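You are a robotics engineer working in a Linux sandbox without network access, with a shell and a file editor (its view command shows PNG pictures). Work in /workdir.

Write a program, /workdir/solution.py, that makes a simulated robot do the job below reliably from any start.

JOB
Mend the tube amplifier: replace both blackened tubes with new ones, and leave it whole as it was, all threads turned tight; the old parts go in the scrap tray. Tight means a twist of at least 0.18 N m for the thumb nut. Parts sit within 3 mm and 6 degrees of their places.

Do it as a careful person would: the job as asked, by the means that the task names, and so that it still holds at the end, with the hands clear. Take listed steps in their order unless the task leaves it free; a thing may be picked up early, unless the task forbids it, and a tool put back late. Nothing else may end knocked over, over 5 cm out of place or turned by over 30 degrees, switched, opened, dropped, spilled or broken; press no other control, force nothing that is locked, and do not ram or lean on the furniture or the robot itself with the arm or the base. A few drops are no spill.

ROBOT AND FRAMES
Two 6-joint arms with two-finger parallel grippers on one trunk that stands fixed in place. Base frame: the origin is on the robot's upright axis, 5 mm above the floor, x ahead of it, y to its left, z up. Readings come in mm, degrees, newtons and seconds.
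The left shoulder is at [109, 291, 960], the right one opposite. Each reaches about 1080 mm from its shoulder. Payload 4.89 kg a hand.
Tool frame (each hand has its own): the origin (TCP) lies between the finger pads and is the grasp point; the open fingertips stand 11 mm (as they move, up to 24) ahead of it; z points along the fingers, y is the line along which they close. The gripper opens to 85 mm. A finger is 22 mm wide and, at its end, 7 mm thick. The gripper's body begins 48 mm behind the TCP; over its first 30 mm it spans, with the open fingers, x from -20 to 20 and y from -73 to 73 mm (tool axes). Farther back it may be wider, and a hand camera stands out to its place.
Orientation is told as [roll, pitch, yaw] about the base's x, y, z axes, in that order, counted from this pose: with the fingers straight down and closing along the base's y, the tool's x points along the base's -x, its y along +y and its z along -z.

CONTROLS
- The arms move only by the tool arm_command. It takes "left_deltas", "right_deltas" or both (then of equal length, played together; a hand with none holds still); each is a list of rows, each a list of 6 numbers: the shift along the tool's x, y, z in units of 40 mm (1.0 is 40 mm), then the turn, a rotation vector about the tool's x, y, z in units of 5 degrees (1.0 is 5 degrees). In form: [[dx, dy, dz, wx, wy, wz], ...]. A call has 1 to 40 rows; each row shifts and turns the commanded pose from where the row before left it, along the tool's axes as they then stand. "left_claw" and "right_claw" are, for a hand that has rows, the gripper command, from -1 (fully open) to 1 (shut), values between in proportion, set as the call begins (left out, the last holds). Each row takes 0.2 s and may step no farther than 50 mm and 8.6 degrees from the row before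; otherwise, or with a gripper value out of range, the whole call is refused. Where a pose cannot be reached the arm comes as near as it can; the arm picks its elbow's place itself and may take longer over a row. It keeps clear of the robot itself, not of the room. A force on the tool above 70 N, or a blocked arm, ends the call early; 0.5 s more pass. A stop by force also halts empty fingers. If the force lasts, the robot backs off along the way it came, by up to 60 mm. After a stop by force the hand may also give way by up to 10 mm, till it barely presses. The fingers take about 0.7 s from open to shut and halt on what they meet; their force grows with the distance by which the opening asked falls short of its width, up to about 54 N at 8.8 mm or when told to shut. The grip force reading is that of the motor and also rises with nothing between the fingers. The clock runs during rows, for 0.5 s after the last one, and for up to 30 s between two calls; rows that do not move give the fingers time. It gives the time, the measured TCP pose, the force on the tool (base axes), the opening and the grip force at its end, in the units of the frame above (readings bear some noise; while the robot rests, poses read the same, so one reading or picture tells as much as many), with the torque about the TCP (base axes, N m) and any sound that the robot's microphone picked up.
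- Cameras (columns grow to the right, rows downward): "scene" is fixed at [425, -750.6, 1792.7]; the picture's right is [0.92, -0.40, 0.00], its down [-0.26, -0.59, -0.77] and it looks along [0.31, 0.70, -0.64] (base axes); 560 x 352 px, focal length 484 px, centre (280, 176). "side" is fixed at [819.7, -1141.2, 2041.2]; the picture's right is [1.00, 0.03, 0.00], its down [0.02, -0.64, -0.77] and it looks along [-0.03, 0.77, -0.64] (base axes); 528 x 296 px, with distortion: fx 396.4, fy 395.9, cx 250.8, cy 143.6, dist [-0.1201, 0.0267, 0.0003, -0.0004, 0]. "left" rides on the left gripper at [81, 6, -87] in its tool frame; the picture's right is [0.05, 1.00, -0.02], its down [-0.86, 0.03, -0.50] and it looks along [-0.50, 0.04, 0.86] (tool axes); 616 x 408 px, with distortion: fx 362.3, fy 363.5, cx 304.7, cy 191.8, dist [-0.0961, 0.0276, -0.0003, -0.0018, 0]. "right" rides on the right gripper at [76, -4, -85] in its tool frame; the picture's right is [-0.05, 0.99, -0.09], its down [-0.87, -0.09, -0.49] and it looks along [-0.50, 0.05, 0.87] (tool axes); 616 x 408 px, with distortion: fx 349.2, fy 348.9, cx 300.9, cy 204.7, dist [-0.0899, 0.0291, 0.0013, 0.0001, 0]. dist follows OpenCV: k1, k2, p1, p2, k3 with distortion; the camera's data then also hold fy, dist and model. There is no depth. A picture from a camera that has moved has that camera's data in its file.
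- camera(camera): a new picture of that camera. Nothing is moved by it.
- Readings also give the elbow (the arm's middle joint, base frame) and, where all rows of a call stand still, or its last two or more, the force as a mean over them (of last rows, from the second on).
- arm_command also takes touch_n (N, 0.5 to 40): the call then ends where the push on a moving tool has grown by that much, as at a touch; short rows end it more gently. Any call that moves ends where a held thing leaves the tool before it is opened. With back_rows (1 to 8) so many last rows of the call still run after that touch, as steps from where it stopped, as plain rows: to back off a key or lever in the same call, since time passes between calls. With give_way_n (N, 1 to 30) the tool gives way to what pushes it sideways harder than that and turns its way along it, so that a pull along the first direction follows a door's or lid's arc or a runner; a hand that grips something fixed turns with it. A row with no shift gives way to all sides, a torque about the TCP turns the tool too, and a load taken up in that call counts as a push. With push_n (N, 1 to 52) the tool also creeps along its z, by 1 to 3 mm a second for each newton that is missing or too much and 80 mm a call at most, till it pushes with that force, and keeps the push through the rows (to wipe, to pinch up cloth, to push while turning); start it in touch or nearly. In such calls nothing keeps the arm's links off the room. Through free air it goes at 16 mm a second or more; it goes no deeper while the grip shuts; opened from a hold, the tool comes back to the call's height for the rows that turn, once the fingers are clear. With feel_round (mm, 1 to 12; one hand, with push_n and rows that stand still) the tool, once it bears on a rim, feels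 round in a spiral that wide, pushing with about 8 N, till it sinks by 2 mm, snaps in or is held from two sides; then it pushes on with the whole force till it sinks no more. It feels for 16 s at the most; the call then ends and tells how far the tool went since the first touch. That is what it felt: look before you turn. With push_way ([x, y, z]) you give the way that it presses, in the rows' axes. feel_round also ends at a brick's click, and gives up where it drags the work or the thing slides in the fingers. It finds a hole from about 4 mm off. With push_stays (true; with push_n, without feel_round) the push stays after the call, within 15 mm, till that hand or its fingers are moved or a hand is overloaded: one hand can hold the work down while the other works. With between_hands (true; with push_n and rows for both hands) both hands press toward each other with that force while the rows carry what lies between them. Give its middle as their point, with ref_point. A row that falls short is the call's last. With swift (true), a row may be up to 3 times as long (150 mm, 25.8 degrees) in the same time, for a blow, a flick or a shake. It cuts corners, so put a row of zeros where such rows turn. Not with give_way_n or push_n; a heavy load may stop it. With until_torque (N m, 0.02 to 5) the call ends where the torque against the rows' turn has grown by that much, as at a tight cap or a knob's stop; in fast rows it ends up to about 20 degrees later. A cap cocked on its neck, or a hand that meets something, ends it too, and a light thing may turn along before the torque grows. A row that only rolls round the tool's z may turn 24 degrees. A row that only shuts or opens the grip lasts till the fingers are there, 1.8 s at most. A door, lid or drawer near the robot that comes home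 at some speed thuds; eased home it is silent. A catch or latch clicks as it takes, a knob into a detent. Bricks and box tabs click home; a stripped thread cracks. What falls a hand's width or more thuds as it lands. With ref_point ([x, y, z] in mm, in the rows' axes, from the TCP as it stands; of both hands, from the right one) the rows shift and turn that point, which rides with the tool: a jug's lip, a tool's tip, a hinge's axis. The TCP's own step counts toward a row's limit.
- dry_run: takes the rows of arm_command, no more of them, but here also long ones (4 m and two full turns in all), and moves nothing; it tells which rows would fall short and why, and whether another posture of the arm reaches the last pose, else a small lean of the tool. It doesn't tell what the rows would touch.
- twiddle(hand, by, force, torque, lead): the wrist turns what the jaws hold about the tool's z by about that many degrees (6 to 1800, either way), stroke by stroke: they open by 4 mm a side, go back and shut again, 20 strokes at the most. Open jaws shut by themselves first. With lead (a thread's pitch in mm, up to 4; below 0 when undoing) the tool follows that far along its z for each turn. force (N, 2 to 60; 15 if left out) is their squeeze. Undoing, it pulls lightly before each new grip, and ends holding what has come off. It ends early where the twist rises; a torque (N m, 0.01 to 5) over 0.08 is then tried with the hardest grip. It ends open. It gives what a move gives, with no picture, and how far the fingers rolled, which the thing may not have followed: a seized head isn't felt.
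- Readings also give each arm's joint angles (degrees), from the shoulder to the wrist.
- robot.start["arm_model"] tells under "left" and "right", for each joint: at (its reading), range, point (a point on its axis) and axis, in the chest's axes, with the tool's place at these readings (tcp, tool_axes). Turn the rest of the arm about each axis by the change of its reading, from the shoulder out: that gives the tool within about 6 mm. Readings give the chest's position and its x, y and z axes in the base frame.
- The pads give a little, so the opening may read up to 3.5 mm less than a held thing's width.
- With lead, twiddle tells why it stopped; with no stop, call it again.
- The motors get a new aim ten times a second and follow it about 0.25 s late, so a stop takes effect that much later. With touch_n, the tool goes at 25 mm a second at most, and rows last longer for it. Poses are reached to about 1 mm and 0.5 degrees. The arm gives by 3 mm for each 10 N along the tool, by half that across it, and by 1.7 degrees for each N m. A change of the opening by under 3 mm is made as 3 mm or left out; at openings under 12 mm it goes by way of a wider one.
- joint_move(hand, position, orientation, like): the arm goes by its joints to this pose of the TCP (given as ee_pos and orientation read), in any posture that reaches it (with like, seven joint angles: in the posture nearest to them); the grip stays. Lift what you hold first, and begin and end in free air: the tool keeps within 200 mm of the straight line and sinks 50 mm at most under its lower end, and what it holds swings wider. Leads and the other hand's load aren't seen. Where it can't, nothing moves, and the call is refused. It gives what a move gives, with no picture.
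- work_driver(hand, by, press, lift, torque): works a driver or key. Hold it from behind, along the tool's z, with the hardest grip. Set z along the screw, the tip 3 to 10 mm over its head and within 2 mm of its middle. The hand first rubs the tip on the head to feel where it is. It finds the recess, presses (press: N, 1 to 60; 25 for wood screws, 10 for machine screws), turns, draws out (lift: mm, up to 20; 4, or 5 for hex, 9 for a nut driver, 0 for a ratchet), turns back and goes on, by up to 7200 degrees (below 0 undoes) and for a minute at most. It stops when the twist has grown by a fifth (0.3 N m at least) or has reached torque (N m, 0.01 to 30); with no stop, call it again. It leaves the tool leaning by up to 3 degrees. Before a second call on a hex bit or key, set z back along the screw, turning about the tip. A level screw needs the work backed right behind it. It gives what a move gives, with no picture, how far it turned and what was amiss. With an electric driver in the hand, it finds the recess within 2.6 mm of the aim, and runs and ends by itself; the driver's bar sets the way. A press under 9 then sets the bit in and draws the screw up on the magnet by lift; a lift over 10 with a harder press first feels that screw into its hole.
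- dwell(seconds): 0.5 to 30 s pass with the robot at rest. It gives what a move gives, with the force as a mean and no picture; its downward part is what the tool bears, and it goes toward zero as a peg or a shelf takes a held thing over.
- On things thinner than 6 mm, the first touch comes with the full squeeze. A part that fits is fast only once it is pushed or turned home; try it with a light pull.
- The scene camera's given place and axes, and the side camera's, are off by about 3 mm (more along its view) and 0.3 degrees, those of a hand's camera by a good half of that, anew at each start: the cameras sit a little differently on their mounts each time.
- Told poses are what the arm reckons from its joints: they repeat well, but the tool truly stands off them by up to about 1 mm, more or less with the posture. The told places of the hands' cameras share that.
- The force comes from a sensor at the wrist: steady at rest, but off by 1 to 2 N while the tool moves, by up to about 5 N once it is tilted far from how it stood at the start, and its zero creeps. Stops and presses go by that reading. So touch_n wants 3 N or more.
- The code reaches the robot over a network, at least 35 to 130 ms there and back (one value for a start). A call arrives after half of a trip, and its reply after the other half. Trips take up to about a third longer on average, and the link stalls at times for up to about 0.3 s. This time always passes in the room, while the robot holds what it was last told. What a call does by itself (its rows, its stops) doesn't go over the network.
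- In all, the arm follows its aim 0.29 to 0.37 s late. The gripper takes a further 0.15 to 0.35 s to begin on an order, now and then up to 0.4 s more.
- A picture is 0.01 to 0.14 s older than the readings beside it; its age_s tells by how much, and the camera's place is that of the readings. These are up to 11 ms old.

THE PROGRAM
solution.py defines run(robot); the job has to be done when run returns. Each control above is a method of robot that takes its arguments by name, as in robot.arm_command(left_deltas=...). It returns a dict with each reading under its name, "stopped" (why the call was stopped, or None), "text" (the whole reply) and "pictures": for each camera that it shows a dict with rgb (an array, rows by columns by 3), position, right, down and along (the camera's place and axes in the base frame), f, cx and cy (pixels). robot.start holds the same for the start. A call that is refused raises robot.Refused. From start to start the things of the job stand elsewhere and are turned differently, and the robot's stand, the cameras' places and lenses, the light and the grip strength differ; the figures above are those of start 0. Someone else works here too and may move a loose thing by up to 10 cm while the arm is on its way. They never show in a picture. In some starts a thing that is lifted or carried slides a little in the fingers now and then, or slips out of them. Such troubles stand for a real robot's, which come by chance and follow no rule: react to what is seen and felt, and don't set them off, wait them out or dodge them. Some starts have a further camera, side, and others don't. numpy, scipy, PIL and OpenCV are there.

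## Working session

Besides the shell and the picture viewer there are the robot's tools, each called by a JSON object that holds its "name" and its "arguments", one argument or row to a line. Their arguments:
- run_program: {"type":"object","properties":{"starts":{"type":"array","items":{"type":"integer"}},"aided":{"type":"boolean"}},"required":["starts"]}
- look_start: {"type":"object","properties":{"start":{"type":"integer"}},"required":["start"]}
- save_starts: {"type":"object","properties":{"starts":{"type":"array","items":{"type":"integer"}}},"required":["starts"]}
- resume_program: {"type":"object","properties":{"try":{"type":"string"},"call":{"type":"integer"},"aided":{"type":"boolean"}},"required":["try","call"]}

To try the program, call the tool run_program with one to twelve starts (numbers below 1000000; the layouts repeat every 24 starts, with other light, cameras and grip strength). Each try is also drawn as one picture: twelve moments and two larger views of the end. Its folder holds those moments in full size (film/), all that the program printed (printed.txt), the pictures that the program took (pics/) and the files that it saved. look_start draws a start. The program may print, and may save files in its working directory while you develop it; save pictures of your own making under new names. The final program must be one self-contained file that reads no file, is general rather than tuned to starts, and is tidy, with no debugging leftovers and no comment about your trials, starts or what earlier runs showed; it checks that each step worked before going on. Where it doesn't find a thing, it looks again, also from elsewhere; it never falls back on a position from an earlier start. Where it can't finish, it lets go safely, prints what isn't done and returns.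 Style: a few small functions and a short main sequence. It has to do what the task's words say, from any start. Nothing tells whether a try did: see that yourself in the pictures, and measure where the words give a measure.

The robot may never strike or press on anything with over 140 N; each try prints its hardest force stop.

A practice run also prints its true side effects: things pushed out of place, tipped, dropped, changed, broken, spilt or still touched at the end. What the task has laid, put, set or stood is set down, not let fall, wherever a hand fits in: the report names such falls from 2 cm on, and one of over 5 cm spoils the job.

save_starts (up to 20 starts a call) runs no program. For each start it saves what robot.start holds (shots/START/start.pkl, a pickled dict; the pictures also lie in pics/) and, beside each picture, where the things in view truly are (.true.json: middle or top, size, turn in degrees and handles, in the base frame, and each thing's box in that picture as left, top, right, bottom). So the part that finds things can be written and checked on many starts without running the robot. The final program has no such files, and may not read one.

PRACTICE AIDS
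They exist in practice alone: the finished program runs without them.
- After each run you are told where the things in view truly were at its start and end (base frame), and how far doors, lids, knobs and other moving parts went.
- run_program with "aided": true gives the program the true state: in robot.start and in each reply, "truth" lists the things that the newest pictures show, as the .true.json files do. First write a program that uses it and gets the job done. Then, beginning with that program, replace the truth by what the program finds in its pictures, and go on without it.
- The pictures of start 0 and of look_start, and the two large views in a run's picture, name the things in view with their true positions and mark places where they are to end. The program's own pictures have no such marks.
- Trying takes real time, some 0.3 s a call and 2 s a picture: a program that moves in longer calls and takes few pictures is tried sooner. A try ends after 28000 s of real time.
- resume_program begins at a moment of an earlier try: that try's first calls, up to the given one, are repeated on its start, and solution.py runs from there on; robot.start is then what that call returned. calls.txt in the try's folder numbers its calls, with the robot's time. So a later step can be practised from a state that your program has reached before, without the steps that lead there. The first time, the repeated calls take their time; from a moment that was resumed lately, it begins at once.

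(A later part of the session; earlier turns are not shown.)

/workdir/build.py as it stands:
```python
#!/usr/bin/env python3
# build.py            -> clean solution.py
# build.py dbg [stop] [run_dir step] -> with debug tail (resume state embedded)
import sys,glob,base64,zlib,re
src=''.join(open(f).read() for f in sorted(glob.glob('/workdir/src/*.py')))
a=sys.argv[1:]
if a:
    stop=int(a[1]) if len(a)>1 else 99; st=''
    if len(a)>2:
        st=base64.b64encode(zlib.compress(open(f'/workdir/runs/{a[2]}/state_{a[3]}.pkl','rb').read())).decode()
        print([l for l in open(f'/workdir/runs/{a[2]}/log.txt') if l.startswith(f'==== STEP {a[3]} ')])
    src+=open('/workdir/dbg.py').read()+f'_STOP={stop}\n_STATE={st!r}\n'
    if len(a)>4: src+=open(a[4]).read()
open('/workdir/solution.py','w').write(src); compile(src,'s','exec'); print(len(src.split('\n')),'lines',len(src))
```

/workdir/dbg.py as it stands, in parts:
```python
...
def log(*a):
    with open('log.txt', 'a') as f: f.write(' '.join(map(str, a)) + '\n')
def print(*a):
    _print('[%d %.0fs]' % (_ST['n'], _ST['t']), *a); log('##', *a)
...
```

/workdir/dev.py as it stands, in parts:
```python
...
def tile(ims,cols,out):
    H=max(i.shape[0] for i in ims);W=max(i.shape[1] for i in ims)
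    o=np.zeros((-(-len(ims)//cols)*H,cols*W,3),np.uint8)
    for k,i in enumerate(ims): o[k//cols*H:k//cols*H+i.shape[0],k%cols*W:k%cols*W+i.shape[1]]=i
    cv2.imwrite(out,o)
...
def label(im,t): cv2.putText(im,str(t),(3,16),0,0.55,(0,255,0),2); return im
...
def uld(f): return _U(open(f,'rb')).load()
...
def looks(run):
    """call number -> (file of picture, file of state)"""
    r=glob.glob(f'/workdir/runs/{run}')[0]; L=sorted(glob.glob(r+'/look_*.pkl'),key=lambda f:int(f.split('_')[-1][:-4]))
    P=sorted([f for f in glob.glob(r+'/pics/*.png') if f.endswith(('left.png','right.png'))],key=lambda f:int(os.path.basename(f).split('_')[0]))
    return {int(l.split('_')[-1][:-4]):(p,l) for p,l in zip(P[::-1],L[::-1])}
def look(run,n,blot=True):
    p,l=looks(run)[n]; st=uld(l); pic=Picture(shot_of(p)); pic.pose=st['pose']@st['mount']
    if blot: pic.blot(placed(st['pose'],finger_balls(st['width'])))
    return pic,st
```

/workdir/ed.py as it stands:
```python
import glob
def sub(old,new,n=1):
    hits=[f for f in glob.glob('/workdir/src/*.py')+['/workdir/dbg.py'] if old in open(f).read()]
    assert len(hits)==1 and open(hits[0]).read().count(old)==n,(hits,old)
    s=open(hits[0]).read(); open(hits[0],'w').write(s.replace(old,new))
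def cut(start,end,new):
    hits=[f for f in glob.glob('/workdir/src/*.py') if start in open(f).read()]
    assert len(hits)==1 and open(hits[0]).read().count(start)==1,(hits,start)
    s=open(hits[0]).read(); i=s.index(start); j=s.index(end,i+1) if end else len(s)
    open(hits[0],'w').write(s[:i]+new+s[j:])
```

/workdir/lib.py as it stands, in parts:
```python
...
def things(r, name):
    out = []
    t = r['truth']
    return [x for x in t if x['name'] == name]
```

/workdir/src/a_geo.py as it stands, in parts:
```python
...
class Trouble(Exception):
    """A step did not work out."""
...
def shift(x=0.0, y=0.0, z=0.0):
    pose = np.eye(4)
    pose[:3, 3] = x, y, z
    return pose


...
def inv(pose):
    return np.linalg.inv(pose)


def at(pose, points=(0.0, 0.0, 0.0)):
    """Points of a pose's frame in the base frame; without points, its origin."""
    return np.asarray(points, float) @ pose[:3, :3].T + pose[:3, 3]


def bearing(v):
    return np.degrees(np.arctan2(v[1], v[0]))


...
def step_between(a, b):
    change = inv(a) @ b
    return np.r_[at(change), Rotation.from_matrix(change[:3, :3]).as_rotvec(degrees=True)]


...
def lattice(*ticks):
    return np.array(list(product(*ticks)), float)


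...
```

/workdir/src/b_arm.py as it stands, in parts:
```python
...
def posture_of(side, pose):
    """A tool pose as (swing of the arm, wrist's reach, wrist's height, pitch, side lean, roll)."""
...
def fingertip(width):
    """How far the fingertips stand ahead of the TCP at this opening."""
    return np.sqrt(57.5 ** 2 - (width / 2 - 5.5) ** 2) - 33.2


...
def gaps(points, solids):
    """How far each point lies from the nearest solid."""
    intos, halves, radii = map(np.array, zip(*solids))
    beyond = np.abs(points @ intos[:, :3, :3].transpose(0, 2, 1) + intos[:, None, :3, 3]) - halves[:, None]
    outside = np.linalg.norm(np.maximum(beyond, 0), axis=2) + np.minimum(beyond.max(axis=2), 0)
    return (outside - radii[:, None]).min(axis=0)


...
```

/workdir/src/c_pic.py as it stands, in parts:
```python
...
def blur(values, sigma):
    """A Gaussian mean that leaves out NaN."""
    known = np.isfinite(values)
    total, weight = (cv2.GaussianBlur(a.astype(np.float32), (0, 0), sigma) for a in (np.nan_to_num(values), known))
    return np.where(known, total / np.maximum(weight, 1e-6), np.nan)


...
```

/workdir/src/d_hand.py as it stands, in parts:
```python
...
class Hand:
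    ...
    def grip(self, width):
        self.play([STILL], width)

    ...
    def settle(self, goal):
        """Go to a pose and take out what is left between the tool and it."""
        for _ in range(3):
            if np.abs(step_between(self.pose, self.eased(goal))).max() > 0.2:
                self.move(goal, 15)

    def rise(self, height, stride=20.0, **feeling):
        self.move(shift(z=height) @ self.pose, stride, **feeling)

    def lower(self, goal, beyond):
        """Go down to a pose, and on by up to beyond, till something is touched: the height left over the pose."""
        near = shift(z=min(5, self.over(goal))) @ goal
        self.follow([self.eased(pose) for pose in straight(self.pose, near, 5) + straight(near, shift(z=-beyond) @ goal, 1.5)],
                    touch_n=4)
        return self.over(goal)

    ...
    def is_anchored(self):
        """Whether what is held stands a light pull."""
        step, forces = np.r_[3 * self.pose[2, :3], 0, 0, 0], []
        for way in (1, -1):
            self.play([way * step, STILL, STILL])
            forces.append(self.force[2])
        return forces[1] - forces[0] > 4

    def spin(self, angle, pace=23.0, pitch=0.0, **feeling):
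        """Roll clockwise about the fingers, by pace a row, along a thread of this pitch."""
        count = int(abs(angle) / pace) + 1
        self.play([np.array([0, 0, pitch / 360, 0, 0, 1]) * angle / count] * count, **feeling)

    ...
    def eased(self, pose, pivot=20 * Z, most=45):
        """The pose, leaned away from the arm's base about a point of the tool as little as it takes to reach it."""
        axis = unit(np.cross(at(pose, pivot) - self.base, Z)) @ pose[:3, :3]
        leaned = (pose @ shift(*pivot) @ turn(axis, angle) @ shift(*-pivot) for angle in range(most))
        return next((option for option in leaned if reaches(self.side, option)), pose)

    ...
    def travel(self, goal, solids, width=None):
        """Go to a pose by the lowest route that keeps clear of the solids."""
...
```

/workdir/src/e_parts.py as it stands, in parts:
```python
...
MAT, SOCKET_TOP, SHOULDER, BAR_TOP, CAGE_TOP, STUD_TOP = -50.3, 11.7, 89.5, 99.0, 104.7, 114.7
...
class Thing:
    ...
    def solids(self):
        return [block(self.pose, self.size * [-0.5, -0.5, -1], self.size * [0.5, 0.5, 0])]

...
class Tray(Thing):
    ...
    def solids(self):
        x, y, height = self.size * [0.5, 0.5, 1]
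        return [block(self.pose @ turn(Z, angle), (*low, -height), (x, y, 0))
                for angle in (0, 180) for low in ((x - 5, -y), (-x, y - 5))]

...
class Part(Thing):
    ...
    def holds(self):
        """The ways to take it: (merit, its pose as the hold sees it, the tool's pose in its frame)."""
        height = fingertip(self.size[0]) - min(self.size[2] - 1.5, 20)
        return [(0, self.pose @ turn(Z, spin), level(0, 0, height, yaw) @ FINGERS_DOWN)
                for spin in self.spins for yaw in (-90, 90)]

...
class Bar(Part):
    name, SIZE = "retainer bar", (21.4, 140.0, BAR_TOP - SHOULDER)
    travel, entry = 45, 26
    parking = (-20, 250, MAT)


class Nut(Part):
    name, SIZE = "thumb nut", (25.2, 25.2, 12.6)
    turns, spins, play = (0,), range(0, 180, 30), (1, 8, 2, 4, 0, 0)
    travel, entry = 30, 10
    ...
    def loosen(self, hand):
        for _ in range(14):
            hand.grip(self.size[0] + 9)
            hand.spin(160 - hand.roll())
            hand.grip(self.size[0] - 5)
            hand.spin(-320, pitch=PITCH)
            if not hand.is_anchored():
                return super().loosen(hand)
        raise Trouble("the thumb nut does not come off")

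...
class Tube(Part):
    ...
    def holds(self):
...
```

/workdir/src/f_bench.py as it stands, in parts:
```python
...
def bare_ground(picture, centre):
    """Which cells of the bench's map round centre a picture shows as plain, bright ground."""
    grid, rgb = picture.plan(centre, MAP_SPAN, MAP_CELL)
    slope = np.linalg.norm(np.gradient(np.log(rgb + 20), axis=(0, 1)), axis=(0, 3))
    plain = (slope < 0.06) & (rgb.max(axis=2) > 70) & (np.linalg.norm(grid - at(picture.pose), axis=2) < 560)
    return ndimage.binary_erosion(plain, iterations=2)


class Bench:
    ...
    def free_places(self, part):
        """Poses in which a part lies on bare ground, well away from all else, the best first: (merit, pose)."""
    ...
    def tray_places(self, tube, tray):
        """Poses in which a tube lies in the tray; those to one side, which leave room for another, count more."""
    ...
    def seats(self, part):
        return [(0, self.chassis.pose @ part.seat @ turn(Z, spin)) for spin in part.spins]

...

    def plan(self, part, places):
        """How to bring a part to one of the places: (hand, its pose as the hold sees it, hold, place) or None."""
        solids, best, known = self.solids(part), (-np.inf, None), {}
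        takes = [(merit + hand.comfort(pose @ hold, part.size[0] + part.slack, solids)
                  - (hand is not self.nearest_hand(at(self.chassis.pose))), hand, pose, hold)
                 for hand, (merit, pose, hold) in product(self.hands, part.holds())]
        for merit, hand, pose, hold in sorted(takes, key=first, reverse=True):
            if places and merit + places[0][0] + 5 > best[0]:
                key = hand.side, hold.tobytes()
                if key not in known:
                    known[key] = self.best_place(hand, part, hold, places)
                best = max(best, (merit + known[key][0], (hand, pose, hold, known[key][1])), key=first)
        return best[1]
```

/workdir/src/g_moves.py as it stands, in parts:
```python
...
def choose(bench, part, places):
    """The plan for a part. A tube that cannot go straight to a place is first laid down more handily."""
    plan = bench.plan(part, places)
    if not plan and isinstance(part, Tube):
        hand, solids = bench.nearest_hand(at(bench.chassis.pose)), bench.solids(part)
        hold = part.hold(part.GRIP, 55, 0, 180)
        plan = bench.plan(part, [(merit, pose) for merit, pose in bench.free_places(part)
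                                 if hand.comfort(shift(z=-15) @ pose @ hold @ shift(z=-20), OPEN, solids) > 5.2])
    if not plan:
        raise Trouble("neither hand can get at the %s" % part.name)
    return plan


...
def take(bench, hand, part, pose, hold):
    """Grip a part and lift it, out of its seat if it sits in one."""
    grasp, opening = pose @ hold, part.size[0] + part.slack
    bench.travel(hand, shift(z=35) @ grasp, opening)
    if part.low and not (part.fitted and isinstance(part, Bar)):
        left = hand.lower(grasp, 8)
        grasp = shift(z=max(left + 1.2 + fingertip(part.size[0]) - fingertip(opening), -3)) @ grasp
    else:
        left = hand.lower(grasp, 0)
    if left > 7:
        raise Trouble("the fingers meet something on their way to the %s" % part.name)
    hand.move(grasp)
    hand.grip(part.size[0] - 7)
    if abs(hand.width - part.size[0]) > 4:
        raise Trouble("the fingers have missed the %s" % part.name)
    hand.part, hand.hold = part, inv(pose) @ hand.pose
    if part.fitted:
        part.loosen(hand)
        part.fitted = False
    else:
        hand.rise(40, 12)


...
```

{"name": "run_program", "arguments": {
  "starts": [2,10,11,13,14,15,19,4],
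  "aided": true
}}

```text
start 2: the program ran to its end; ended at 52 s after 19 calls; force stops 0; side effects: none; picture: runs/013_start2/film.png
truly, at the start (base frame, mm): tube cage middle [855.0, 86.0, 844.0], turned -113.0 degrees; red-based tube middle [1068.0, -90.0, 752.0], turned -1.0 degrees; red-based tube middle [924.0, -142.0, 760.0], turned 90.0 degrees; thumb nut middle [878.0, 139.0, 901.0], turned -162.0 degrees; thumb nut middle [832.0, 33.0, 901.0], turned -112.0 degrees; blackened tube middle [865.0, 109.0, 837.0], turned -113.0 degrees; blackened tube middle [845.0, 63.0, 837.0], turned -113.0 degrees; scrap tray top [767.0, -170.0, 749.0], turned -126.0 degrees; amplifier chassis middle [865.0, 122.0, 825.0], turned -113.0 degrees
truly, at the end (base frame, mm): tube cage middle [855.0, 86.0, 844.0], turned -113.0 degrees; red-based tube middle [1068.0, -90.0, 752.0], turned -1.0 degrees; red-based tube middle [924.0, -142.0, 760.0], turned 93.0 degrees; thumb nut middle [878.0, 139.0, 901.0], turned -162.0 degrees; thumb nut middle [832.0, 33.0, 901.0], turned -112.0 degrees; blackened tube middle [865.0, 109.0, 837.0], turned -113.0 degrees; blackened tube middle [845.0, 63.0, 837.0], turned -113.0 degrees; scrap tray top [767.0, -170.0, 749.0], turned -126.0 degrees
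[18 46s] done to step -1

start 10: the program ran to its end; ended at 57 s after 17 calls; force stops 0; side effects: none; picture: runs/013_start10/film.png
truly, at the start (base frame, mm): tube cage middle [908.0, 263.0, 858.0], turned -103.0 degrees; red-based tube middle [946.0, 69.0, 770.0], turned 66.0 degrees; red-based tube middle [773.0, -143.0, 761.0], turned -122.0 degrees; thumb nut middle [922.0, 321.0, 918.0], turned -43.0 degrees; thumb nut middle [894.0, 204.0, 917.0], turned 2.0 degrees; blackened tube middle [914.0, 288.0, 850.0], turned -103.0 degrees; blackened tube middle [902.0, 237.0, 850.0], turned -103.0 degrees; scrap tray top [762.0, 88.0, 759.0], turned 167.0 degrees
truly, at the end (base frame, mm): tube cage middle [908.0, 263.0, 858.0], turned -103.0 degrees; red-based tube middle [946.0, 69.0, 770.0], turned 65.0 degrees; red-based tube middle [773.0, -143.0, 761.0], turned -122.0 degrees; thumb nut middle [922.0, 321.0, 918.0], turned -43.0 degrees; thumb nut middle [894.0, 204.0, 917.0], turned 2.0 degrees; blackened tube middle [914.0, 288.0, 850.0], turned -103.0 degrees; scrap tray top [762.0, 88.0, 759.0], turned 167.0 degrees; teal band t-shirt middle [712.0, -318.0, 777.0], its own corners (two of the hem, then the upper outer ends) [[634.0, -303.0, 747.0], [706.0, -312.0, 747.0], [735.0, -425.0, 747.0], [677.0, -230.0, 747.0]], the middle of its top edge [787.0, -360.0, 751.0], 20% lying open
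[16 52s] done to step -1

start 11: the program ran to its end; ended at 68 s after 25 calls; force stops 0; side effects: none; picture: runs/013_start11/film.png
truly, at the start (base frame, mm): tube cage middle [873.0, 80.0, 846.0], turned -94.0 degrees; red-based tube middle [838.0, -93.0, 789.0], turned -13.0 degrees; red-based tube middle [842.0, -223.0, 754.0], turned 174.0 degrees; thumb nut middle [877.0, 138.0, 903.0], turned 77.0 degrees; thumb nut middle [870.0, 23.0, 903.0], turned 143.0 degrees; blackened tube middle [875.0, 105.0, 839.0], turned -94.0 degrees; blackened tube middle [872.0, 55.0, 839.0], turned -94.0 degrees; scrap tray top [751.0, -98.0, 752.0], turned 80.0 degrees
truly, at the end (base frame, mm): tube cage middle [873.0, 80.0, 846.0], turned -94.0 degrees; red-based tube middle [838.0, -93.0, 789.0], turned -13.0 degrees; red-based tube middle [842.0, -223.0, 754.0], turned 174.0 degrees; thumb nut middle [877.0, 138.0, 903.0], turned 77.0 degrees; thumb nut middle [870.0, 23.0, 903.0], turned 143.0 degrees; blackened tube middle [875.0, 105.0, 839.0], turned -94.0 degrees; blackened tube middle [872.0, 55.0, 839.0], turned -94.0 degrees; scrap tray top [751.0, -98.0, 752.0], turned 80.0 degrees
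[24 63s] done to step -1

start 13: the program ran to its end; ended at 46 s after 16 calls; force stops 0; side effects: none; picture: runs/013_start13/film.png
truly, at the start (base frame, mm): tube cage middle [509.0, 738.0, 840.0], turned -45.0 degrees; red-based tube middle [580.0, 632.0, 755.0], turned 159.0 degrees; red-based tube middle [741.0, 718.0, 747.0], turned -99.0 degrees; thumb nut middle [469.0, 779.0, 896.0], turned 120.0 degrees; thumb nut middle [550.0, 697.0, 896.0], turned -45.0 degrees; blackened tube middle [492.0, 756.0, 832.0], turned -45.0 degrees; blackened tube middle [527.0, 720.0, 832.0], turned -45.0 degrees; scrap tray top [614.0, 511.0, 745.0], turned -125.0 degrees; amplifier chassis middle [479.0, 761.0, 821.0], turned -45.0 degrees; scrap tray middle [614.0, 511.0, 757.0], turned -125.0 degrees
truly, at the end (base frame, mm): tube cage middle [509.0, 738.0, 840.0], turned -45.0 degrees; red-based tube middle [580.0, 632.0, 755.0], turned 159.0 degrees; red-based tube middle [741.0, 718.0, 747.0], turned -99.0 degrees; thumb nut middle [469.0, 779.0, 896.0], turned 120.0 degrees; thumb nut middle [550.0, 697.0, 896.0], turned -45.0 degrees; blackened tube middle [492.0, 756.0, 832.0], turned -45.0 degrees; blackened tube middle [527.0, 720.0, 832.0], turned -45.0 degrees; scrap tray top [614.0, 511.0, 745.0], turned -125.0 degrees; scrap tray middle [614.0, 511.0, 757.0], turned -125.0 degrees
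[15 44s] done to step -1

start 14: the program ran to its end; ended at 52 s after 18 calls; force stops 0; side effects: none; picture: runs/013_start14/film.png
truly, at the start (base frame, mm): tube cage middle [828.0, 338.0, 860.0], turned -105.0 degrees; red-based tube middle [1084.0, 324.0, 762.0], turned 3.0 degrees; red-based tube middle [866.0, 69.0, 771.0], turned 19.0 degrees; thumb nut middle [844.0, 397.0, 920.0], turned -28.0 degrees; thumb nut middle [812.0, 279.0, 920.0], turned -144.0 degrees; blackened tube middle [835.0, 363.0, 852.0], turned -105.0 degrees; blackened tube middle [821.0, 312.0, 852.0], turned -105.0 degrees; scrap tray top [743.0, 180.0, 759.0], turned -104.0 degrees; teal band t-shirt middle [742.0, -235.0, 778.0], its own corners (two of the hem, then the upper outer ends) [[663.0, -231.0, 748.0], [736.0, -230.0, 748.0], [781.0, -338.0, 747.0], [696.0, -152.0, 747.0]], the middle of its top edge [823.0, -266.0, 751.0], 20% lying open
truly, at the end (base frame, mm): tube cage middle [828.0, 338.0, 860.0], turned -105.0 degrees; red-based tube middle [1084.0, 324.0, 762.0], turned 3.0 degrees; red-based tube middle [866.0, 72.0, 770.0], turned 82.0 degrees; thumb nut middle [844.0, 397.0, 920.0], turned -28.0 degrees; thumb nut middle [812.0, 279.0, 920.0], turned -144.0 degrees; scrap tray top [743.0, 180.0, 759.0], turned -104.0 degrees
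[17 47s] done to step -1

start 15: the program ran to its end; ended at 46 s after 16 calls; force stops 0; side effects: none; picture: runs/013_start15/film.png
truly, at the start (base frame, mm): tube cage middle [888.0, 360.0, 859.0], turned -115.0 degrees; red-based tube middle [979.0, 253.0, 769.0], turned -117.0 degrees; red-based tube middle [922.0, 61.0, 769.0], turned 3.0 degrees; thumb nut middle [914.0, 416.0, 920.0], turned -174.0 degrees; thumb nut middle [861.0, 304.0, 919.0], turned -115.0 degrees; blackened tube middle [899.0, 384.0, 851.0], turned -115.0 degrees; blackened tube middle [876.0, 336.0, 851.0], turned -115.0 degrees; scrap tray top [765.0, 36.0, 755.0], turned 43.0 degrees
truly, at the end (base frame, mm): tube cage middle [888.0, 360.0, 859.0], turned -115.0 degrees; red-based tube middle [975.0, 255.0, 769.0], turned 159.0 degrees; red-based tube middle [923.0, 59.0, 769.0], turned -53.0 degrees; thumb nut middle [914.0, 416.0, 920.0], turned -174.0 degrees; thumb nut middle [861.0, 304.0, 919.0], turned -115.0 degrees; scrap tray top [765.0, 36.0, 755.0], turned 43.0 degrees
[15 41s] done to step -1

start 19: the program ran to its end; ended at 46 s after 16 calls; force stops 0; side effects: none; picture: runs/013_start19/film.png
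truly, at the start (base frame, mm): tube cage middle [739.0, 363.0, 842.0], turned -63.0 degrees; red-based tube middle [926.0, 261.0, 747.0], turned 103.0 degrees; red-based tube middle [843.0, -6.0, 748.0], turned -97.0 degrees; thumb nut middle [712.0, 415.0, 900.0], turned -63.0 degrees; thumb nut middle [766.0, 310.0, 901.0], turned 152.0 degrees; blackened tube middle [727.0, 385.0, 835.0], turned -63.0 degrees; blackened tube middle [750.0, 340.0, 835.0], turned -63.0 degrees; scrap tray top [733.0, 154.0, 746.0], turned 25.0 degrees; amplifier chassis middle [716.0, 394.0, 823.0], turned -63.0 degrees; scrap tray middle [733.0, 154.0, 757.0], turned 25.0 degrees; repair board middle [715.0, 403.0, 744.0], turned -75.0 degrees
truly, at the end (base frame, mm): tube cage middle [739.0, 363.0, 842.0], turned -63.0 degrees; red-based tube middle [926.0, 261.0, 747.0], turned 103.0 degrees; red-based tube middle [843.0, -6.0, 748.0], turned -97.0 degrees; thumb nut middle [712.0, 415.0, 900.0], turned -63.0 degrees; thumb nut middle [766.0, 310.0, 901.0], turned 152.0 degrees; scrap tray top [733.0, 154.0, 746.0], turned 25.0 degrees; amplifier chassis middle [716.0, 394.0, 823.0], turned -63.0 degrees
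[15 42s] done to step -1

start 4: the program ran to its end; ended at 50 s after 17 calls; force stops 0; side effects: none; picture: runs/013_start4/film.png
truly, at the start (base frame, mm): tube cage middle [870.0, 170.0, 852.0], turned -75.0 degrees; red-based tube middle [942.0, -53.0, 761.0], turned 175.0 degrees; red-based tube middle [927.0, -146.0, 761.0], turned -125.0 degrees; thumb nut middle [855.0, 230.0, 912.0], turned 122.0 degrees; thumb nut middle [886.0, 110.0, 912.0], turned -75.0 degrees; blackened tube middle [863.0, 196.0, 844.0], turned -75.0 degrees; blackened tube middle [877.0, 144.0, 844.0], turned -75.0 degrees; scrap tray top [773.0, -60.0, 749.0], turned -66.0 degrees
truly, at the end (base frame, mm): tube cage middle [870.0, 170.0, 852.0], turned -75.0 degrees; red-based tube middle [939.0, -52.0, 761.0], turned 170.0 degrees; red-based tube middle [925.0, -146.0, 761.0], turned -164.0 degrees; thumb nut middle [855.0, 230.0, 912.0], turned 122.0 degrees; thumb nut middle [886.0, 110.0, 912.0], turned -75.0 degrees; blackened tube middle [863.0, 196.0, 844.0], turned -75.0 degrees; blackened tube middle [877.0, 144.0, 844.0], turned -75.0 degrees; scrap tray top [773.0, -60.0, 749.0], turned -66.0 degrees
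[16 45s] done to step -1
```

```bash
cd /workdir && cat > t10.py <<'E'
from dev import *
import time
def show(pl):
    hand,pose,hold,place=pl; return f"{hand.side[0]} a{np.degrees(np.arccos(-hold[2,2])):.0f} r{np.degrees(np.arcsin(pose[2,1])):.0f} {posture_of(hand.side,pose@hold)[3:].round()} -> {posture_of(hand.side,place@hold)[3:].round()} az{bearing(-(inv(B.chassis.pose)@place@hold)[:,2]):.0f}"
def draw(B):
    g=lattice(np.arange(-750,751,3),np.arange(-750,751,3),[0])+B.middle; im=np.repeat(B.bare[...,None]*np.uint8(110),3,2)
    for t in [B.chassis,*B.things]: im[(gaps(g+6*Z,t.solids())<2).reshape(501,501)]={Cage:(255,0,0),Bar:(0,150,255),Nut:(0,255,255),NewTube:(0,0,255)}.get(type(t),(255,255,255))
    return im[::-1,::-1][130:370,20:420].copy()
ims=[]
for f in sys.argv[1:]:
    B,steps,_,_=uld(f'runs/{f}/state_0.pkl'); t0=time.time(); o=f+':'; P=[p for a,p in steps]
    for p in P[:4]:
        pl=B.plan(p,B.free_places(p))
        if not pl: o+=' FAIL'; B.things.remove(p); continue
        p.pose=pl[3]; p.fitted=False; o+=f' {p.name[0]}{at(inv(B.chassis.pose)@p.pose)[:2].round()}'
    print(o,round(time.time()-t0)); ims.append(label(draw(B),f))
    for p in P[4:6]:
        pl=B.plan(p,B.tray_places(p,B.tray))
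        if pl: p.pose=pl[3]
        else: B.things.remove(p)
        print('   old',pl and show(pl),end='')
    print()
    for p in P[6:8]:
        o=f'   new {at(p.pose).round()} {bearing(p.pose[:,2]):.0f}'
        for i in range(3):
            try: pl=choose(B,p,B.seats(p))
            except Trouble as e: o+=' FAIL'; break
            o+=' | '+show(pl); p.pose=pl[3]
            if not p.low: break
            o+=str(at(p.pose)[:2].round())
        print(o,round(time.time()-t0),flush=True)
tile(ims,3,'v/a.png')
E
(timeout 900 python t10.py $(cd runs; ls -d 013_*) > t10.out 2>&1 &) ; ./build.py dbg 6
```

```text
1268 lines 60767
```

{"name": "run_program", "arguments": {
  "starts": [0],
  "aided": true
}}

```text
start 0: the program ran to its end; ended at 349 s after 164 calls; force stops 0; side effects: none; picture: runs/014_start0/film.png
truly, at the start (base frame, mm): tube cage middle [843.0, 258.0, 846.0], turned -73.0 degrees; red-based tube middle [838.0, 67.0, 787.0], turned -53.0 degrees; red-based tube middle [931.0, -25.0, 759.0], turned -101.0 degrees; thumb nut middle [826.0, 316.0, 905.0], turned -73.0 degrees; thumb nut middle [860.0, 200.0, 906.0], turned -165.0 degrees; blackened tube middle [836.0, 283.0, 839.0], turned -73.0 degrees; blackened tube middle [851.0, 233.0, 839.0], turned -73.0 degrees; scrap tray top [743.0, 63.0, 748.0], turned 93.0 degrees
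truly, at the end (base frame, mm): tube retainer middle [843.0, 258.0, 888.0], turned -73.0 degrees; tube cage middle [933.0, 662.0, 787.0], turned -28.0 degrees; red-based tube middle [838.0, 67.0, 787.0], turned -53.0 degrees; red-based tube middle [931.0, -25.0, 759.0], turned -101.0 degrees; thumb nut middle [795.0, 537.0, 750.0], turned 129.0 degrees; blackened tube middle [836.0, 283.0, 839.0], turned -73.0 degrees; blackened tube middle [851.0, 233.0, 839.0], turned -73.0 degrees; scrap tray top [744.0, 63.0, 748.0], turned 93.0 degrees
[152 329s] Trying anew: neither hand can get at the retainer bar
[154 333s] Trying anew: neither hand can get at the retainer bar
[156 337s] Trying anew: neither hand can get at the retainer bar
[158 340s] Trying anew: neither hand can get at the retainer bar
[160 343s] Trying anew: neither hand can get at the retainer bar
[162 346s] Trying anew: neither hand can get at the retainer bar
[164 349s] FAILED Traceback (most recent call last):
  File "solution.py", line 1260, in run
    action(bench, part)
    ~~~~~~^^^^^^^^^^^^^
  File "solution.py", line 1168, in park
    bring(bench, part, lambda: bench.free_places(part))
    ~~~~~^^^^^^^^^^^^^^^^^^^^^^^^^^^^^^^^^^^^^^^^^^^^^^
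  File "solution.py", line 1148, in bring
    raise Trouble("the %s cannot be brought to its place" % part.name)
<run_path>.Trouble: the retainer bar cannot be brought to its place
```

```bash
cd /workdir; cat t10.out; grep -n "STEP\|##" runs/014_start0/log.txt
```

```text
013_start10: t[-70. 281.] t[-10. 281.] FAIL r[-141.  251.] 1
   old l a55 r0 [ 9. 55. 79.] -> [ -5.  23. -78.] az-90   old l a45 r0 [ -15.  -43. -112.] -> [ -6. -32.  79.] az90
   new [ 791. -154.  763.] 147 | l a35 r10 [ 54.   4. 171.] -> [33. 11. 17.] az-150 2
   new [942.  48. 766.] 72 | l a55 r10 [ -0. -35.  72.] -> [ 8. 55. 80.] az-100 2
013_start11: t[-67. 288.] t[ 10. 288.] FAIL r[-134.  106.] 1
   old r a55 r0 [  4. -55. -85.] -> [  31.   18. -152.] az174   old l a45 r0 [  6. -45. -81.] -> [  31.   13. -160.] az174
   new [ 842. -242.  755.] 96 | l a65 r10 [ 21. -14. 123.] -> [54. 44. 27.] az-150 2
   new [839. -94. 772.] -114 | l a25 r-2 [25.  4.  5.] -> [ 11. -22. -63.] az110 2
013_start13: t[-86. 307.] t[-10. 288.] c[153. 383.] r[153. 201.] 1
   old l a55 r0 [-13.  54. 106.] -> [-33. -13.  20.] az11   old l a45 r0 [ -17.  -42. -114.] -> [-30. -14.  23.] az11
   new [716. 715. 753.] -12 | l a55 r-10 [-31.  29. -24.] -> [49. 29. 23.] az-150 2
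   new [578. 614. 752.] 78 | l a135 r20 [  43.   24. -129.] -> [-33. -33.  40.] az30[813. 471.] | l a55 r0 [  11.   33. -109.] -> [-13.  54. 106.] az-100 3
013_start14: t[-71. 305.] t[ 10. 305.] c[-81. 224.] FAIL 1
   old l a55 r0 [17. 53. 69.] -> [-35.   2.  -2.] az1   old l a45 r0 [ -22.  -40. -122.] -> [-33.   3.  -5.] az1
   new [847.  68. 766.] 1 | l a120 r-30 [  18.   36. -169.] -> [  2. -30.  93.] az90[656. -16.] | l a45 r0 [-24.  40. -56.] -> [ -29.  -36. -133.] az90 3
   new [1082.  343.  764.] -93 | l a120 r-30 [ 22. -37.  76.] -> [  1. -30.  92.] az90[656. -16.] | l a55 r0 [-16.  32. -62.] -> [ 3. 55. 87.] az-90 4
013_start15: t[-72. 267.] t[-134.  267.] FAIL FAIL 1
   old l a55 r0 [31. 48. 51.] -> [-23. -27.  46.] az68   old None
   new [908.  46. 764.] 28 | l a75 r30 [  1. -34.  30.] -> [75. -3. -1.] az-150 3
   new [991. 280. 763.] -115 | l a45 r0 [  12.   45. -106.] -> [16. 43. 67.] az-90 3
013_start19: t[-10. 295.] t[-29. 236.] FAIL r[118. 226.] 1
   old l a55 r0 [-34.  46. 133.] -> [-27.  23. -38.] az-92   old l a45 r0 [ 12. -44. -73.] -> [-24.  23. -41.] az-92
   new [864.  -9. 751.] 173 | l a45 r0 [  43.   11. -168.] -> [  2. -45. -87.] az90 2
   new [901. 253. 752.] 15 | l a75 r20 [-15. -22.   5.] -> [74. 19.  5.] az170 2
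013_start2: t[-29. 270.] t[-106.  250.] FAIL FAIL 1
   old r a55 r0 [ 46. -34. -28.] -> [-29. -20.  31.] az-13   old r a55 r0 [53. 19. 14.] -> [-29. -21.  33.] az-13
   new [ 919. -163.  758.] 82 | r a135 r-20 [-15. -47.  97.] -> [-45.   5.  -5.] az30[ 713. -314.] | l a45 r0 [  28.   37. -131.] -> [ -21.  -41. -121.] az90 3
   new [1061.  -67.  757.] -91 | r a55 r-30 [ 32. -34.  93.] -> [ 46. -34. -28.] az-100 3
013_start4: t[-10. 290.] t[ 52. 269.] FAIL r[124. 217.] 1
   old r a55 r0 [ 14. -54. -73.] -> [ 35.  -6. 171.] az-171   old l a45 r0 [  8. -44. -79.] -> [  19.   27. -128.] az-171
   new [ 932. -127.  756.] -100 | r a55 r-10 [ 15. -32. 100.] -> [ 54. -15. -11.] az-150 2
   new [951. -31. 755.] -108 | r a45 r30 [-11. -50. 116.] -> [42. 19. 20.] az170 2
37:==== STEP 0 park thumb nut call 16 t 47.8
110:==== STEP 1 park thumb nut call 80 t 181.2
176:==== STEP 2 park cage call 137 t 297.1
200:==== STEP 3 park retainer bar call 152 t 329.2
202:## Trying anew: neither hand can get at the retainer bar
206:## Trying anew: neither hand can get at the retainer bar
210:## Trying anew: neither hand can get at the retainer bar
214:## Trying anew: neither hand can get at the retainer bar
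218:## Trying anew: neither hand can get at the retainer bar
222:## Trying anew: neither hand can get at the retainer bar
225:## FAILED Traceback (most recent call last):
```

View /workdir/v/a.png

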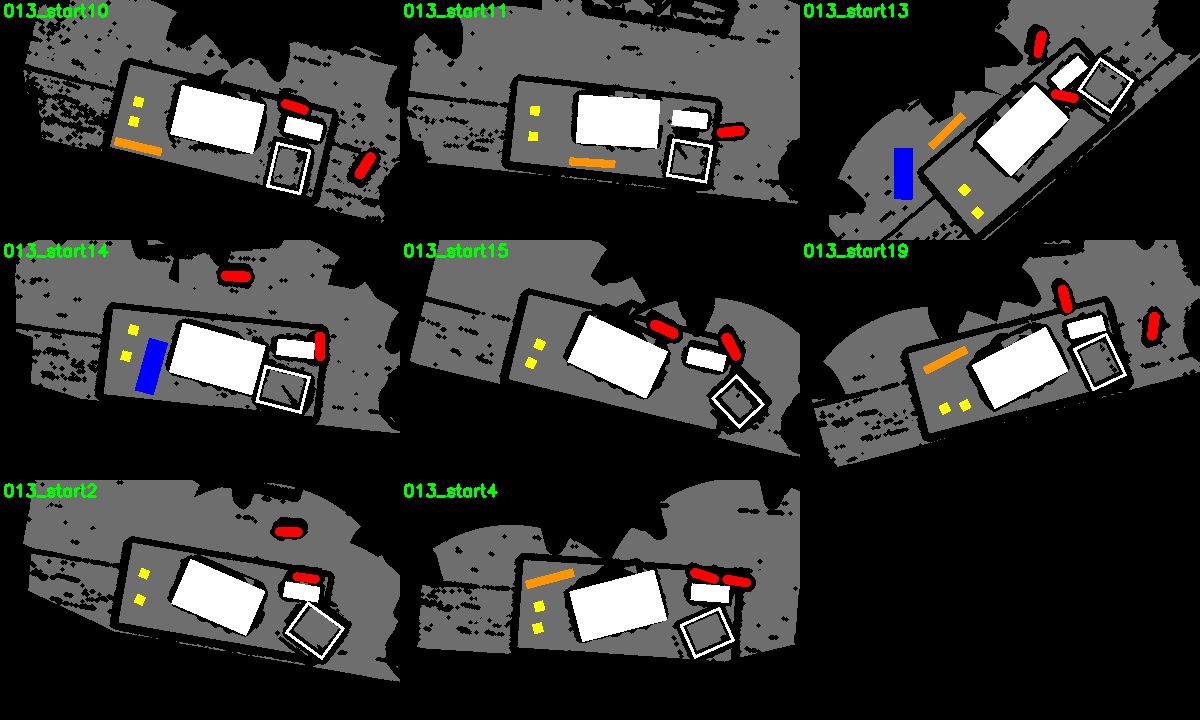

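```bash
cd /workdir && sed -n '88,109p;176,200p' runs/014_start0/log.txt | cut -c1-190; cat > t14.py <<'E'
from dev import *
ims=[]
for s in (10,19,2,4):
    r=f'013_start{s}'; B=uld(f'runs/{r}/state_0.pkl')[0]; out=[False]*3
    for n in list(looks(r))[3:]:
        p,st=look(r,n); grid,rgb=p.plan(B.middle,750,3)
        for i,(sg,th) in enumerate(((1,.06),(1.5,.06),(1,.09))):
            slope = np.linalg.norm(np.gradient(blur(np.log(rgb + 20),sg), axis=(0, 1)), axis=(0, 3))
            out[i]|=ndimage.binary_erosion((slope < th) & (rgb.max(axis=2) > 70) & (np.linalg.norm(grid - at(p.pose), axis=2) < 560),iterations=1)
    ims+=[np.repeat(o[::-1,::-1][150:350,20:420,None]*np.uint8(150),3,2) for o in out]
tile(ims,3,'v/a.png')
E
python t14.py
```

```text
64 152.1 park/take/loosen/is_anchored l 3   -> [825.7 315.8 932.6] [  0.1  -0.1 162.2] F [-0.5 -1.1 -8.3] T [0.12, 0.0, 0.01] w 24.5 g 20.8  
65 153.4 park/take/loosen/is_anchored l 3   -> [825.7 315.8 932.6] [  0.1  -0.1 162.1] F [-0.6 -1.4 -3.7] T [0.18, 0.06, 0.0] w 24.5 g 19.9  
66 154.7 park/take/loosen/grip l 1 W34.3  -> [826.  315.9 933.1] [  0.1  -0.1 162.1] F [ 0.  -0.8  0.4] T [0.11, 0.0, -0.01] w 34.6 g 0.0  
67 158.2 park/take/loosen/spin l 14   -> [826.  315.9 933.1] [   0.2    0.  -158.1] F [ 1.  -1.   0.8] T [0.14, 0.14, 0.01] w 34.6 g 0.0  
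68 159.7 park/take/loosen/grip l 1 W20.3  -> [826.  315.9 933.1] [   0.2    0.  -158. ] F [ 0.5 -1.5  0.9] T [0.16, 0.07, 0.0] w 24.5 g 20.6  
69 163.2 park/take/loosen/spin l 14   -> [825.8 315.6 934.2] [  0.2  -0.2 162.5] F [ 0.1 -1.1 -0.2] T [0.16, 0.01, 0.0] w 24.5 g 20.9  
70 164.5 park/take/loosen/is_anchored l 3   -> [825.6 315.5 937.3] [  0.2  -0.2 162.3] F [-0.3 -0.8  0.1] T [0.11, -0.04, 0.0] w 24.5 g 20.7  
71 165.8 park/take/loosen/is_anchored l 3   -> [825.7 315.7 934.8] [  0.2  -0.2 162.3] F [ 0.6 -0.1 -0.1] T [0.02, 0.08, 0.0] w 24.5 g 20.8  
72 168.1 loosen/loosen/rise/move l 8  {'touch_n': 9} -> [825.9 315.6 964.7] [  0.2  -0.2 162.3] F [ 0.4 -0.1 -0.3] T [0.02, 0.05, -0.01] w 24.5 g 20.9  
73 173.0 park/put/travel/travel l 21   -> [710.3 533.1 808. ] [ 0.4  0.  16.6] F [ 0.9 -0.6  0.1] T [0.08, 0.13, 0.01] w 24.5 g 20.7  
74 park/put/check_hold/look camera left
    refit thumb nut 0.95 [ 2.   0.3 13.2] y90.1 z[-0.02  0.   -1.  ] cpu0.0
    refit thumb nut 0.95 [ 1.8  0.2 13.4] y90.1 z[-0.01  0.   -1.  ] cpu0.0
    refit thumb nut 0.95 [ 2.7  0.3 12.2] y90.1 z[-0.05  0.   -1.  ] cpu0.0
    check_hold True hold [-0.3 -1.7 13.2] y90.1 z[ 0.   -0.02 -1.  ] cpu0.1
75 174.3 park/put/move l 2   -> [712.4 533.  808.1] [ 0.1 -1.  16.1] F [ 0.2 -0.4  0.7] T [0.05, 0.04, 0.02] w 24.5 g 20.3  
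76 177.1 park/put/lower l 27  {'touch_n': 4} -> [711.7 532.7 772.2] [ 0.2 -1.7 16.6] F [ 0.6 -0.4  0.8] T [0.07, 0.08, 0.03] w 24.5 g 20.6 stopped in row 11 (left hand): the force on the too
77 178.4 park/put/release/grip l 1 W32.3  -> [711.7 532.7 772.2] [ 0.2 -1.7 16.6] F [ 0.5 -0.2  0.7] T [0.05, 0.08, 0.03] w 32.4 g 0.1  
78 179.9 put/release/rise/move l 4   -> [711.7 532.7 812. ] [ 0.2 -1.7 16.6] F [ 0.5 -0.2  0.4] T [0.02, 0.07, 0.0] w 32.4 g 0.0  
79 181.2 park/put/release/move l 3   -> [711.  532.5 847. ] [ 0.2 -1.7 16.6] F [ 0.6 -1.1  0.2] T [0.15, 0.1, 0.01] w 32.4 g 0.1  
80 park/put/sight/look camera left
    refit thumb nut 1.00 [711.2 532.7 759. ] y110.5 z[-0.01 -0.    1.  ] cpu0.0
==== STEP 2 park cage call 137 t 297.1
    plan cage left slant 0 take [  0.   -0.  -71.5] put [  0.   -0.  -52.5] at [933.7 661.3 847.5] y61.4 z[0. 0. 1.] cpu0.0
138 301.1 park/approach/travel/travel l 14 W66.6  -> [842.4 257.3 971.8] [  0.3   0.3 -73.6] F [ 0.2 -0.7  1.4] T [0.11, 0.04, 0.01] w 66.2 g 0.1  
139 park/approach/sight/look camera left
    refit cage 0.83 [843.2 258.1 898.2] y16.4 z[0. 0. 1.] cpu0.1
    plan cage left slant 0 take [  0.   -0.  -71.6] put [  0.   -0.  -52.5] at [933.7 661.3 847.5] y61.4 z[0. 0. 1.] cpu0.0
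140 302.7 park/take/travel/travel l 3 W66.6  -> [842.6 257.7 932.4] [ -0.4   0.2 -73.6] F [ 0.3 -0.5  0.2] T [0.08, 0.04, 0.02] w 66.2 g 0.0  
141 305.6 park/take/lower l 11  {'touch_n': 4} -> [843.7 257.1 898.6] [  0.   -0.1 -74.1] F [-0.1 -0.8  0. ] T [0.12, -0.01, 0.03] w 66.2 g 0.2  
142 306.7 park/take/move l 2   -> [843.1 258.6 898.2] [  0.   -0.1 -73.5] F [-0.4 -1.3  0.5] T [0.19, -0.06, 0.01] w 66.2 g 0.0  
143 308.0 park/take/grip l 1 W47.6  -> [843.1 258.6 898.2] [  0.   -0.1 -73.6] F [-0.2 -0.9  0.7] T [0.13, -0.04, 0.02] w 54.4 g 32.7  
144 314.3 take/loosen/rise/move l 28  {'touch_n': 9} -> [ 843.   258.4 1027.7] [  0.   -0.1 -73.5] F [-0.2 -0.3 -1.4] T [0.06, -0.02, 0.0] w 54.4 g 32.8  
145 318.1 park/put/travel/travel l 15   -> [932.  662.4 887.3] [  0.4  -0.3 -28.8] F [-0.1 -1.3 -0.3] T [0.2, -0.01, 0.01] w 54.4 g 32.3  
146 park/put/check_hold/look camera left
    refit cage 0.79 [-0.9  0.  -0.4] y90.1 z[-0.  0. -1.] cpu0.3
    refit cage 0.47 [-0.6 -0.7 -3.5] y90.8 z[ 0.07 -0.   -1.  ] cpu0.4
    refit cage 0.42 [-0.4  1.3  5.4] y88.9 z[-0.1   0.   -0.99] cpu0.2
    check_hold True hold [-0.   0.9 -0.4] y90.1 z[ 0. -0. -1.] cpu1.0
147 320.4 park/put/move l 2   -> [933.  661.3 887. ] [ -0.1  -0.3 -28.3] F [ 0.4 -0.9 -0.7] T [0.13, 0.06, 0.01] w 54.4 g 32.8  
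148 324.5 park/put/lower l 26  {'touch_n': 4} -> [931.9 662.2 839.5] [ -0.2  -0.3 -28.3] F [ 0.3 -0.9 -0.6] T [0.14, 0.04, 0.02] w 54.4 g 32.9 stopped in row 18 (left hand): the force on the
149 326.4 park/put/release/grip l 1 W61.6  -> [932.9 661.7 839.3] [ -0.2  -0.3 -28.3] F [-0.2 -1.2  0.9] T [0.18, -0.01, 0.02] w 61.6 g 0.1  
150 327.9 put/release/rise/move l 4   -> [932.  662.2 879. ] [ -0.2  -0.3 -28.3] F [-0.3 -1.4  0.1] T [0.2, -0.03, 0.02] w 61.6 g 0.1  
151 329.2 park/put/release/move l 3   -> [932.2 661.8 914.2] [  0.5  -0.8 -28.3] F [-0.6  0.2  0.6] T [-0.02, -0.08, 0.02] w 61.6 g 0.2  
152 park/put/sight/look camera left
    refit cage 0.91 [932.7 662.  839.6] y61.8 z[0. 0. 1.] cpu0.1
==== STEP 3 park retainer bar call 152 t 329.2
```

View /workdir/v/a.png

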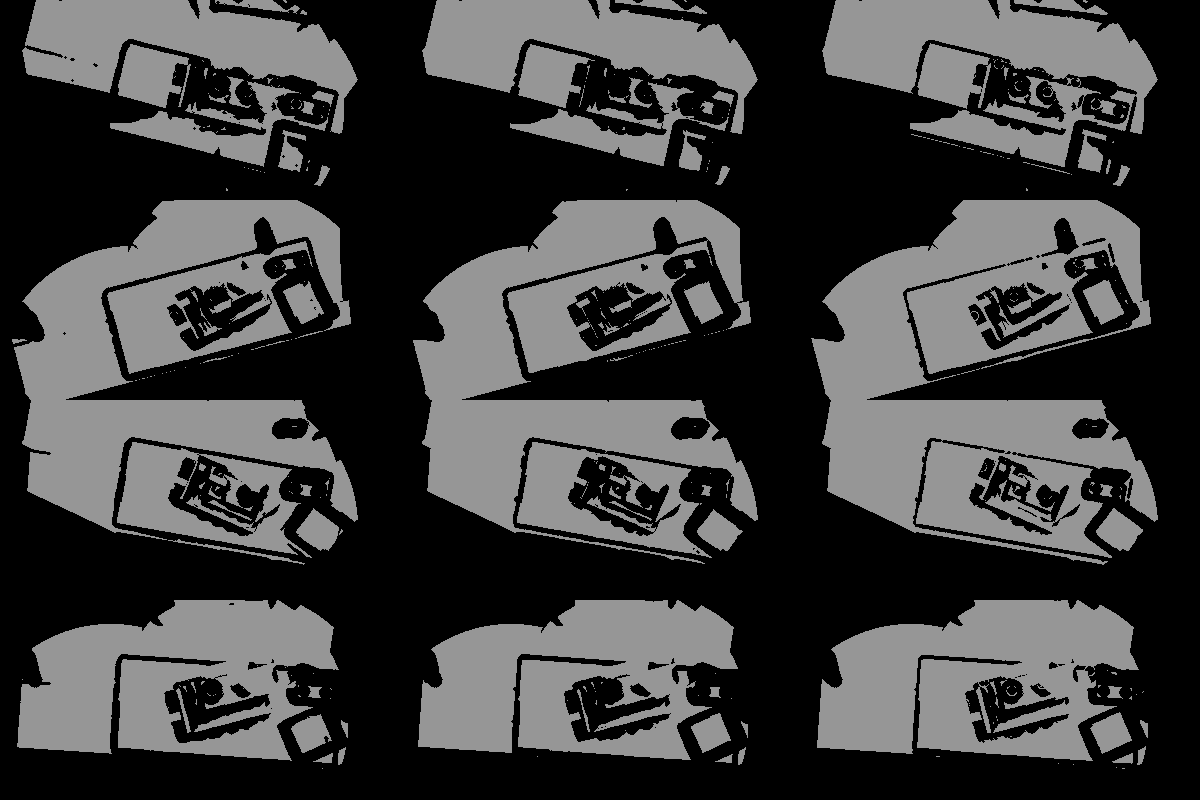

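```bash
cd /workdir && python - <<'E'
from ed import *
sub('np.gradient(np.log(rgb + 20), axis=(0, 1))','np.gradient(blur(np.log(rgb + 20), 1.2), axis=(0, 1))')
sub('plain = (slope < 0.06)','plain = (slope < 0.055)')
cut('        step, forces = np.r_[3','    def spin','''        self.rise(6, 0.8, touch_n=5)
        return bool(self.stopped)

''')
sub('''Whether what is held stands a light pull.''','''Whether what is held stands a light pull; if not, it is lifted a little.''')
cut('    grasp, opening = pose @ hold','    hand.grip(part.size[0] - 7)','''    opening = part.size[0] + part.slack
    bench.travel(hand, shift(z=35) @ pose @ hold, opening)
    left = hand.lower(pose @ hold, 12 * part.low)
    if left > 7:
        raise Trouble("the fingers meet something on their way to the %s" % part.name)
    if hand.stopped:
        pose = shift(z=left + 1.5 + fingertip(part.size[0]) - fingertip(opening)) @ pose
    hand.settle(pose @ hold)
''')
sub('''    parking = (-20, 250, MAT)
''','''    parking = (-20, 250, MAT)

    @property
    def low(self):
        return not self.fitted
''')
sub('''        for _ in range(3):
            if np.abs(step_between(self.pose, self.eased(goal))).max() > 0.2:''','''        for _ in range(3):
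            if np.abs(step_between(self.pose, self.eased(goal))).max() > 0.35:''')
sub('def plan(self, part, places):','def plan(self, part, places, least=-np.inf):')
sub('for hand, (merit, pose, hold) in product(self.hands, part.holds())]','for hand, (merit, pose, hold) in product(self.hands, part.holds()) if merit > least]')
sub('''    plan = bench.plan(part, places)
    if not plan and''','''    plan = bench.plan(part, places, least=-3)
    if not plan and''')
sub('''        for _ in range(14):
            hand.grip''','''        for _ in range(15):
            hand.grip''')
E
./build.py dbg
```

```text
1267 lines 60673
```

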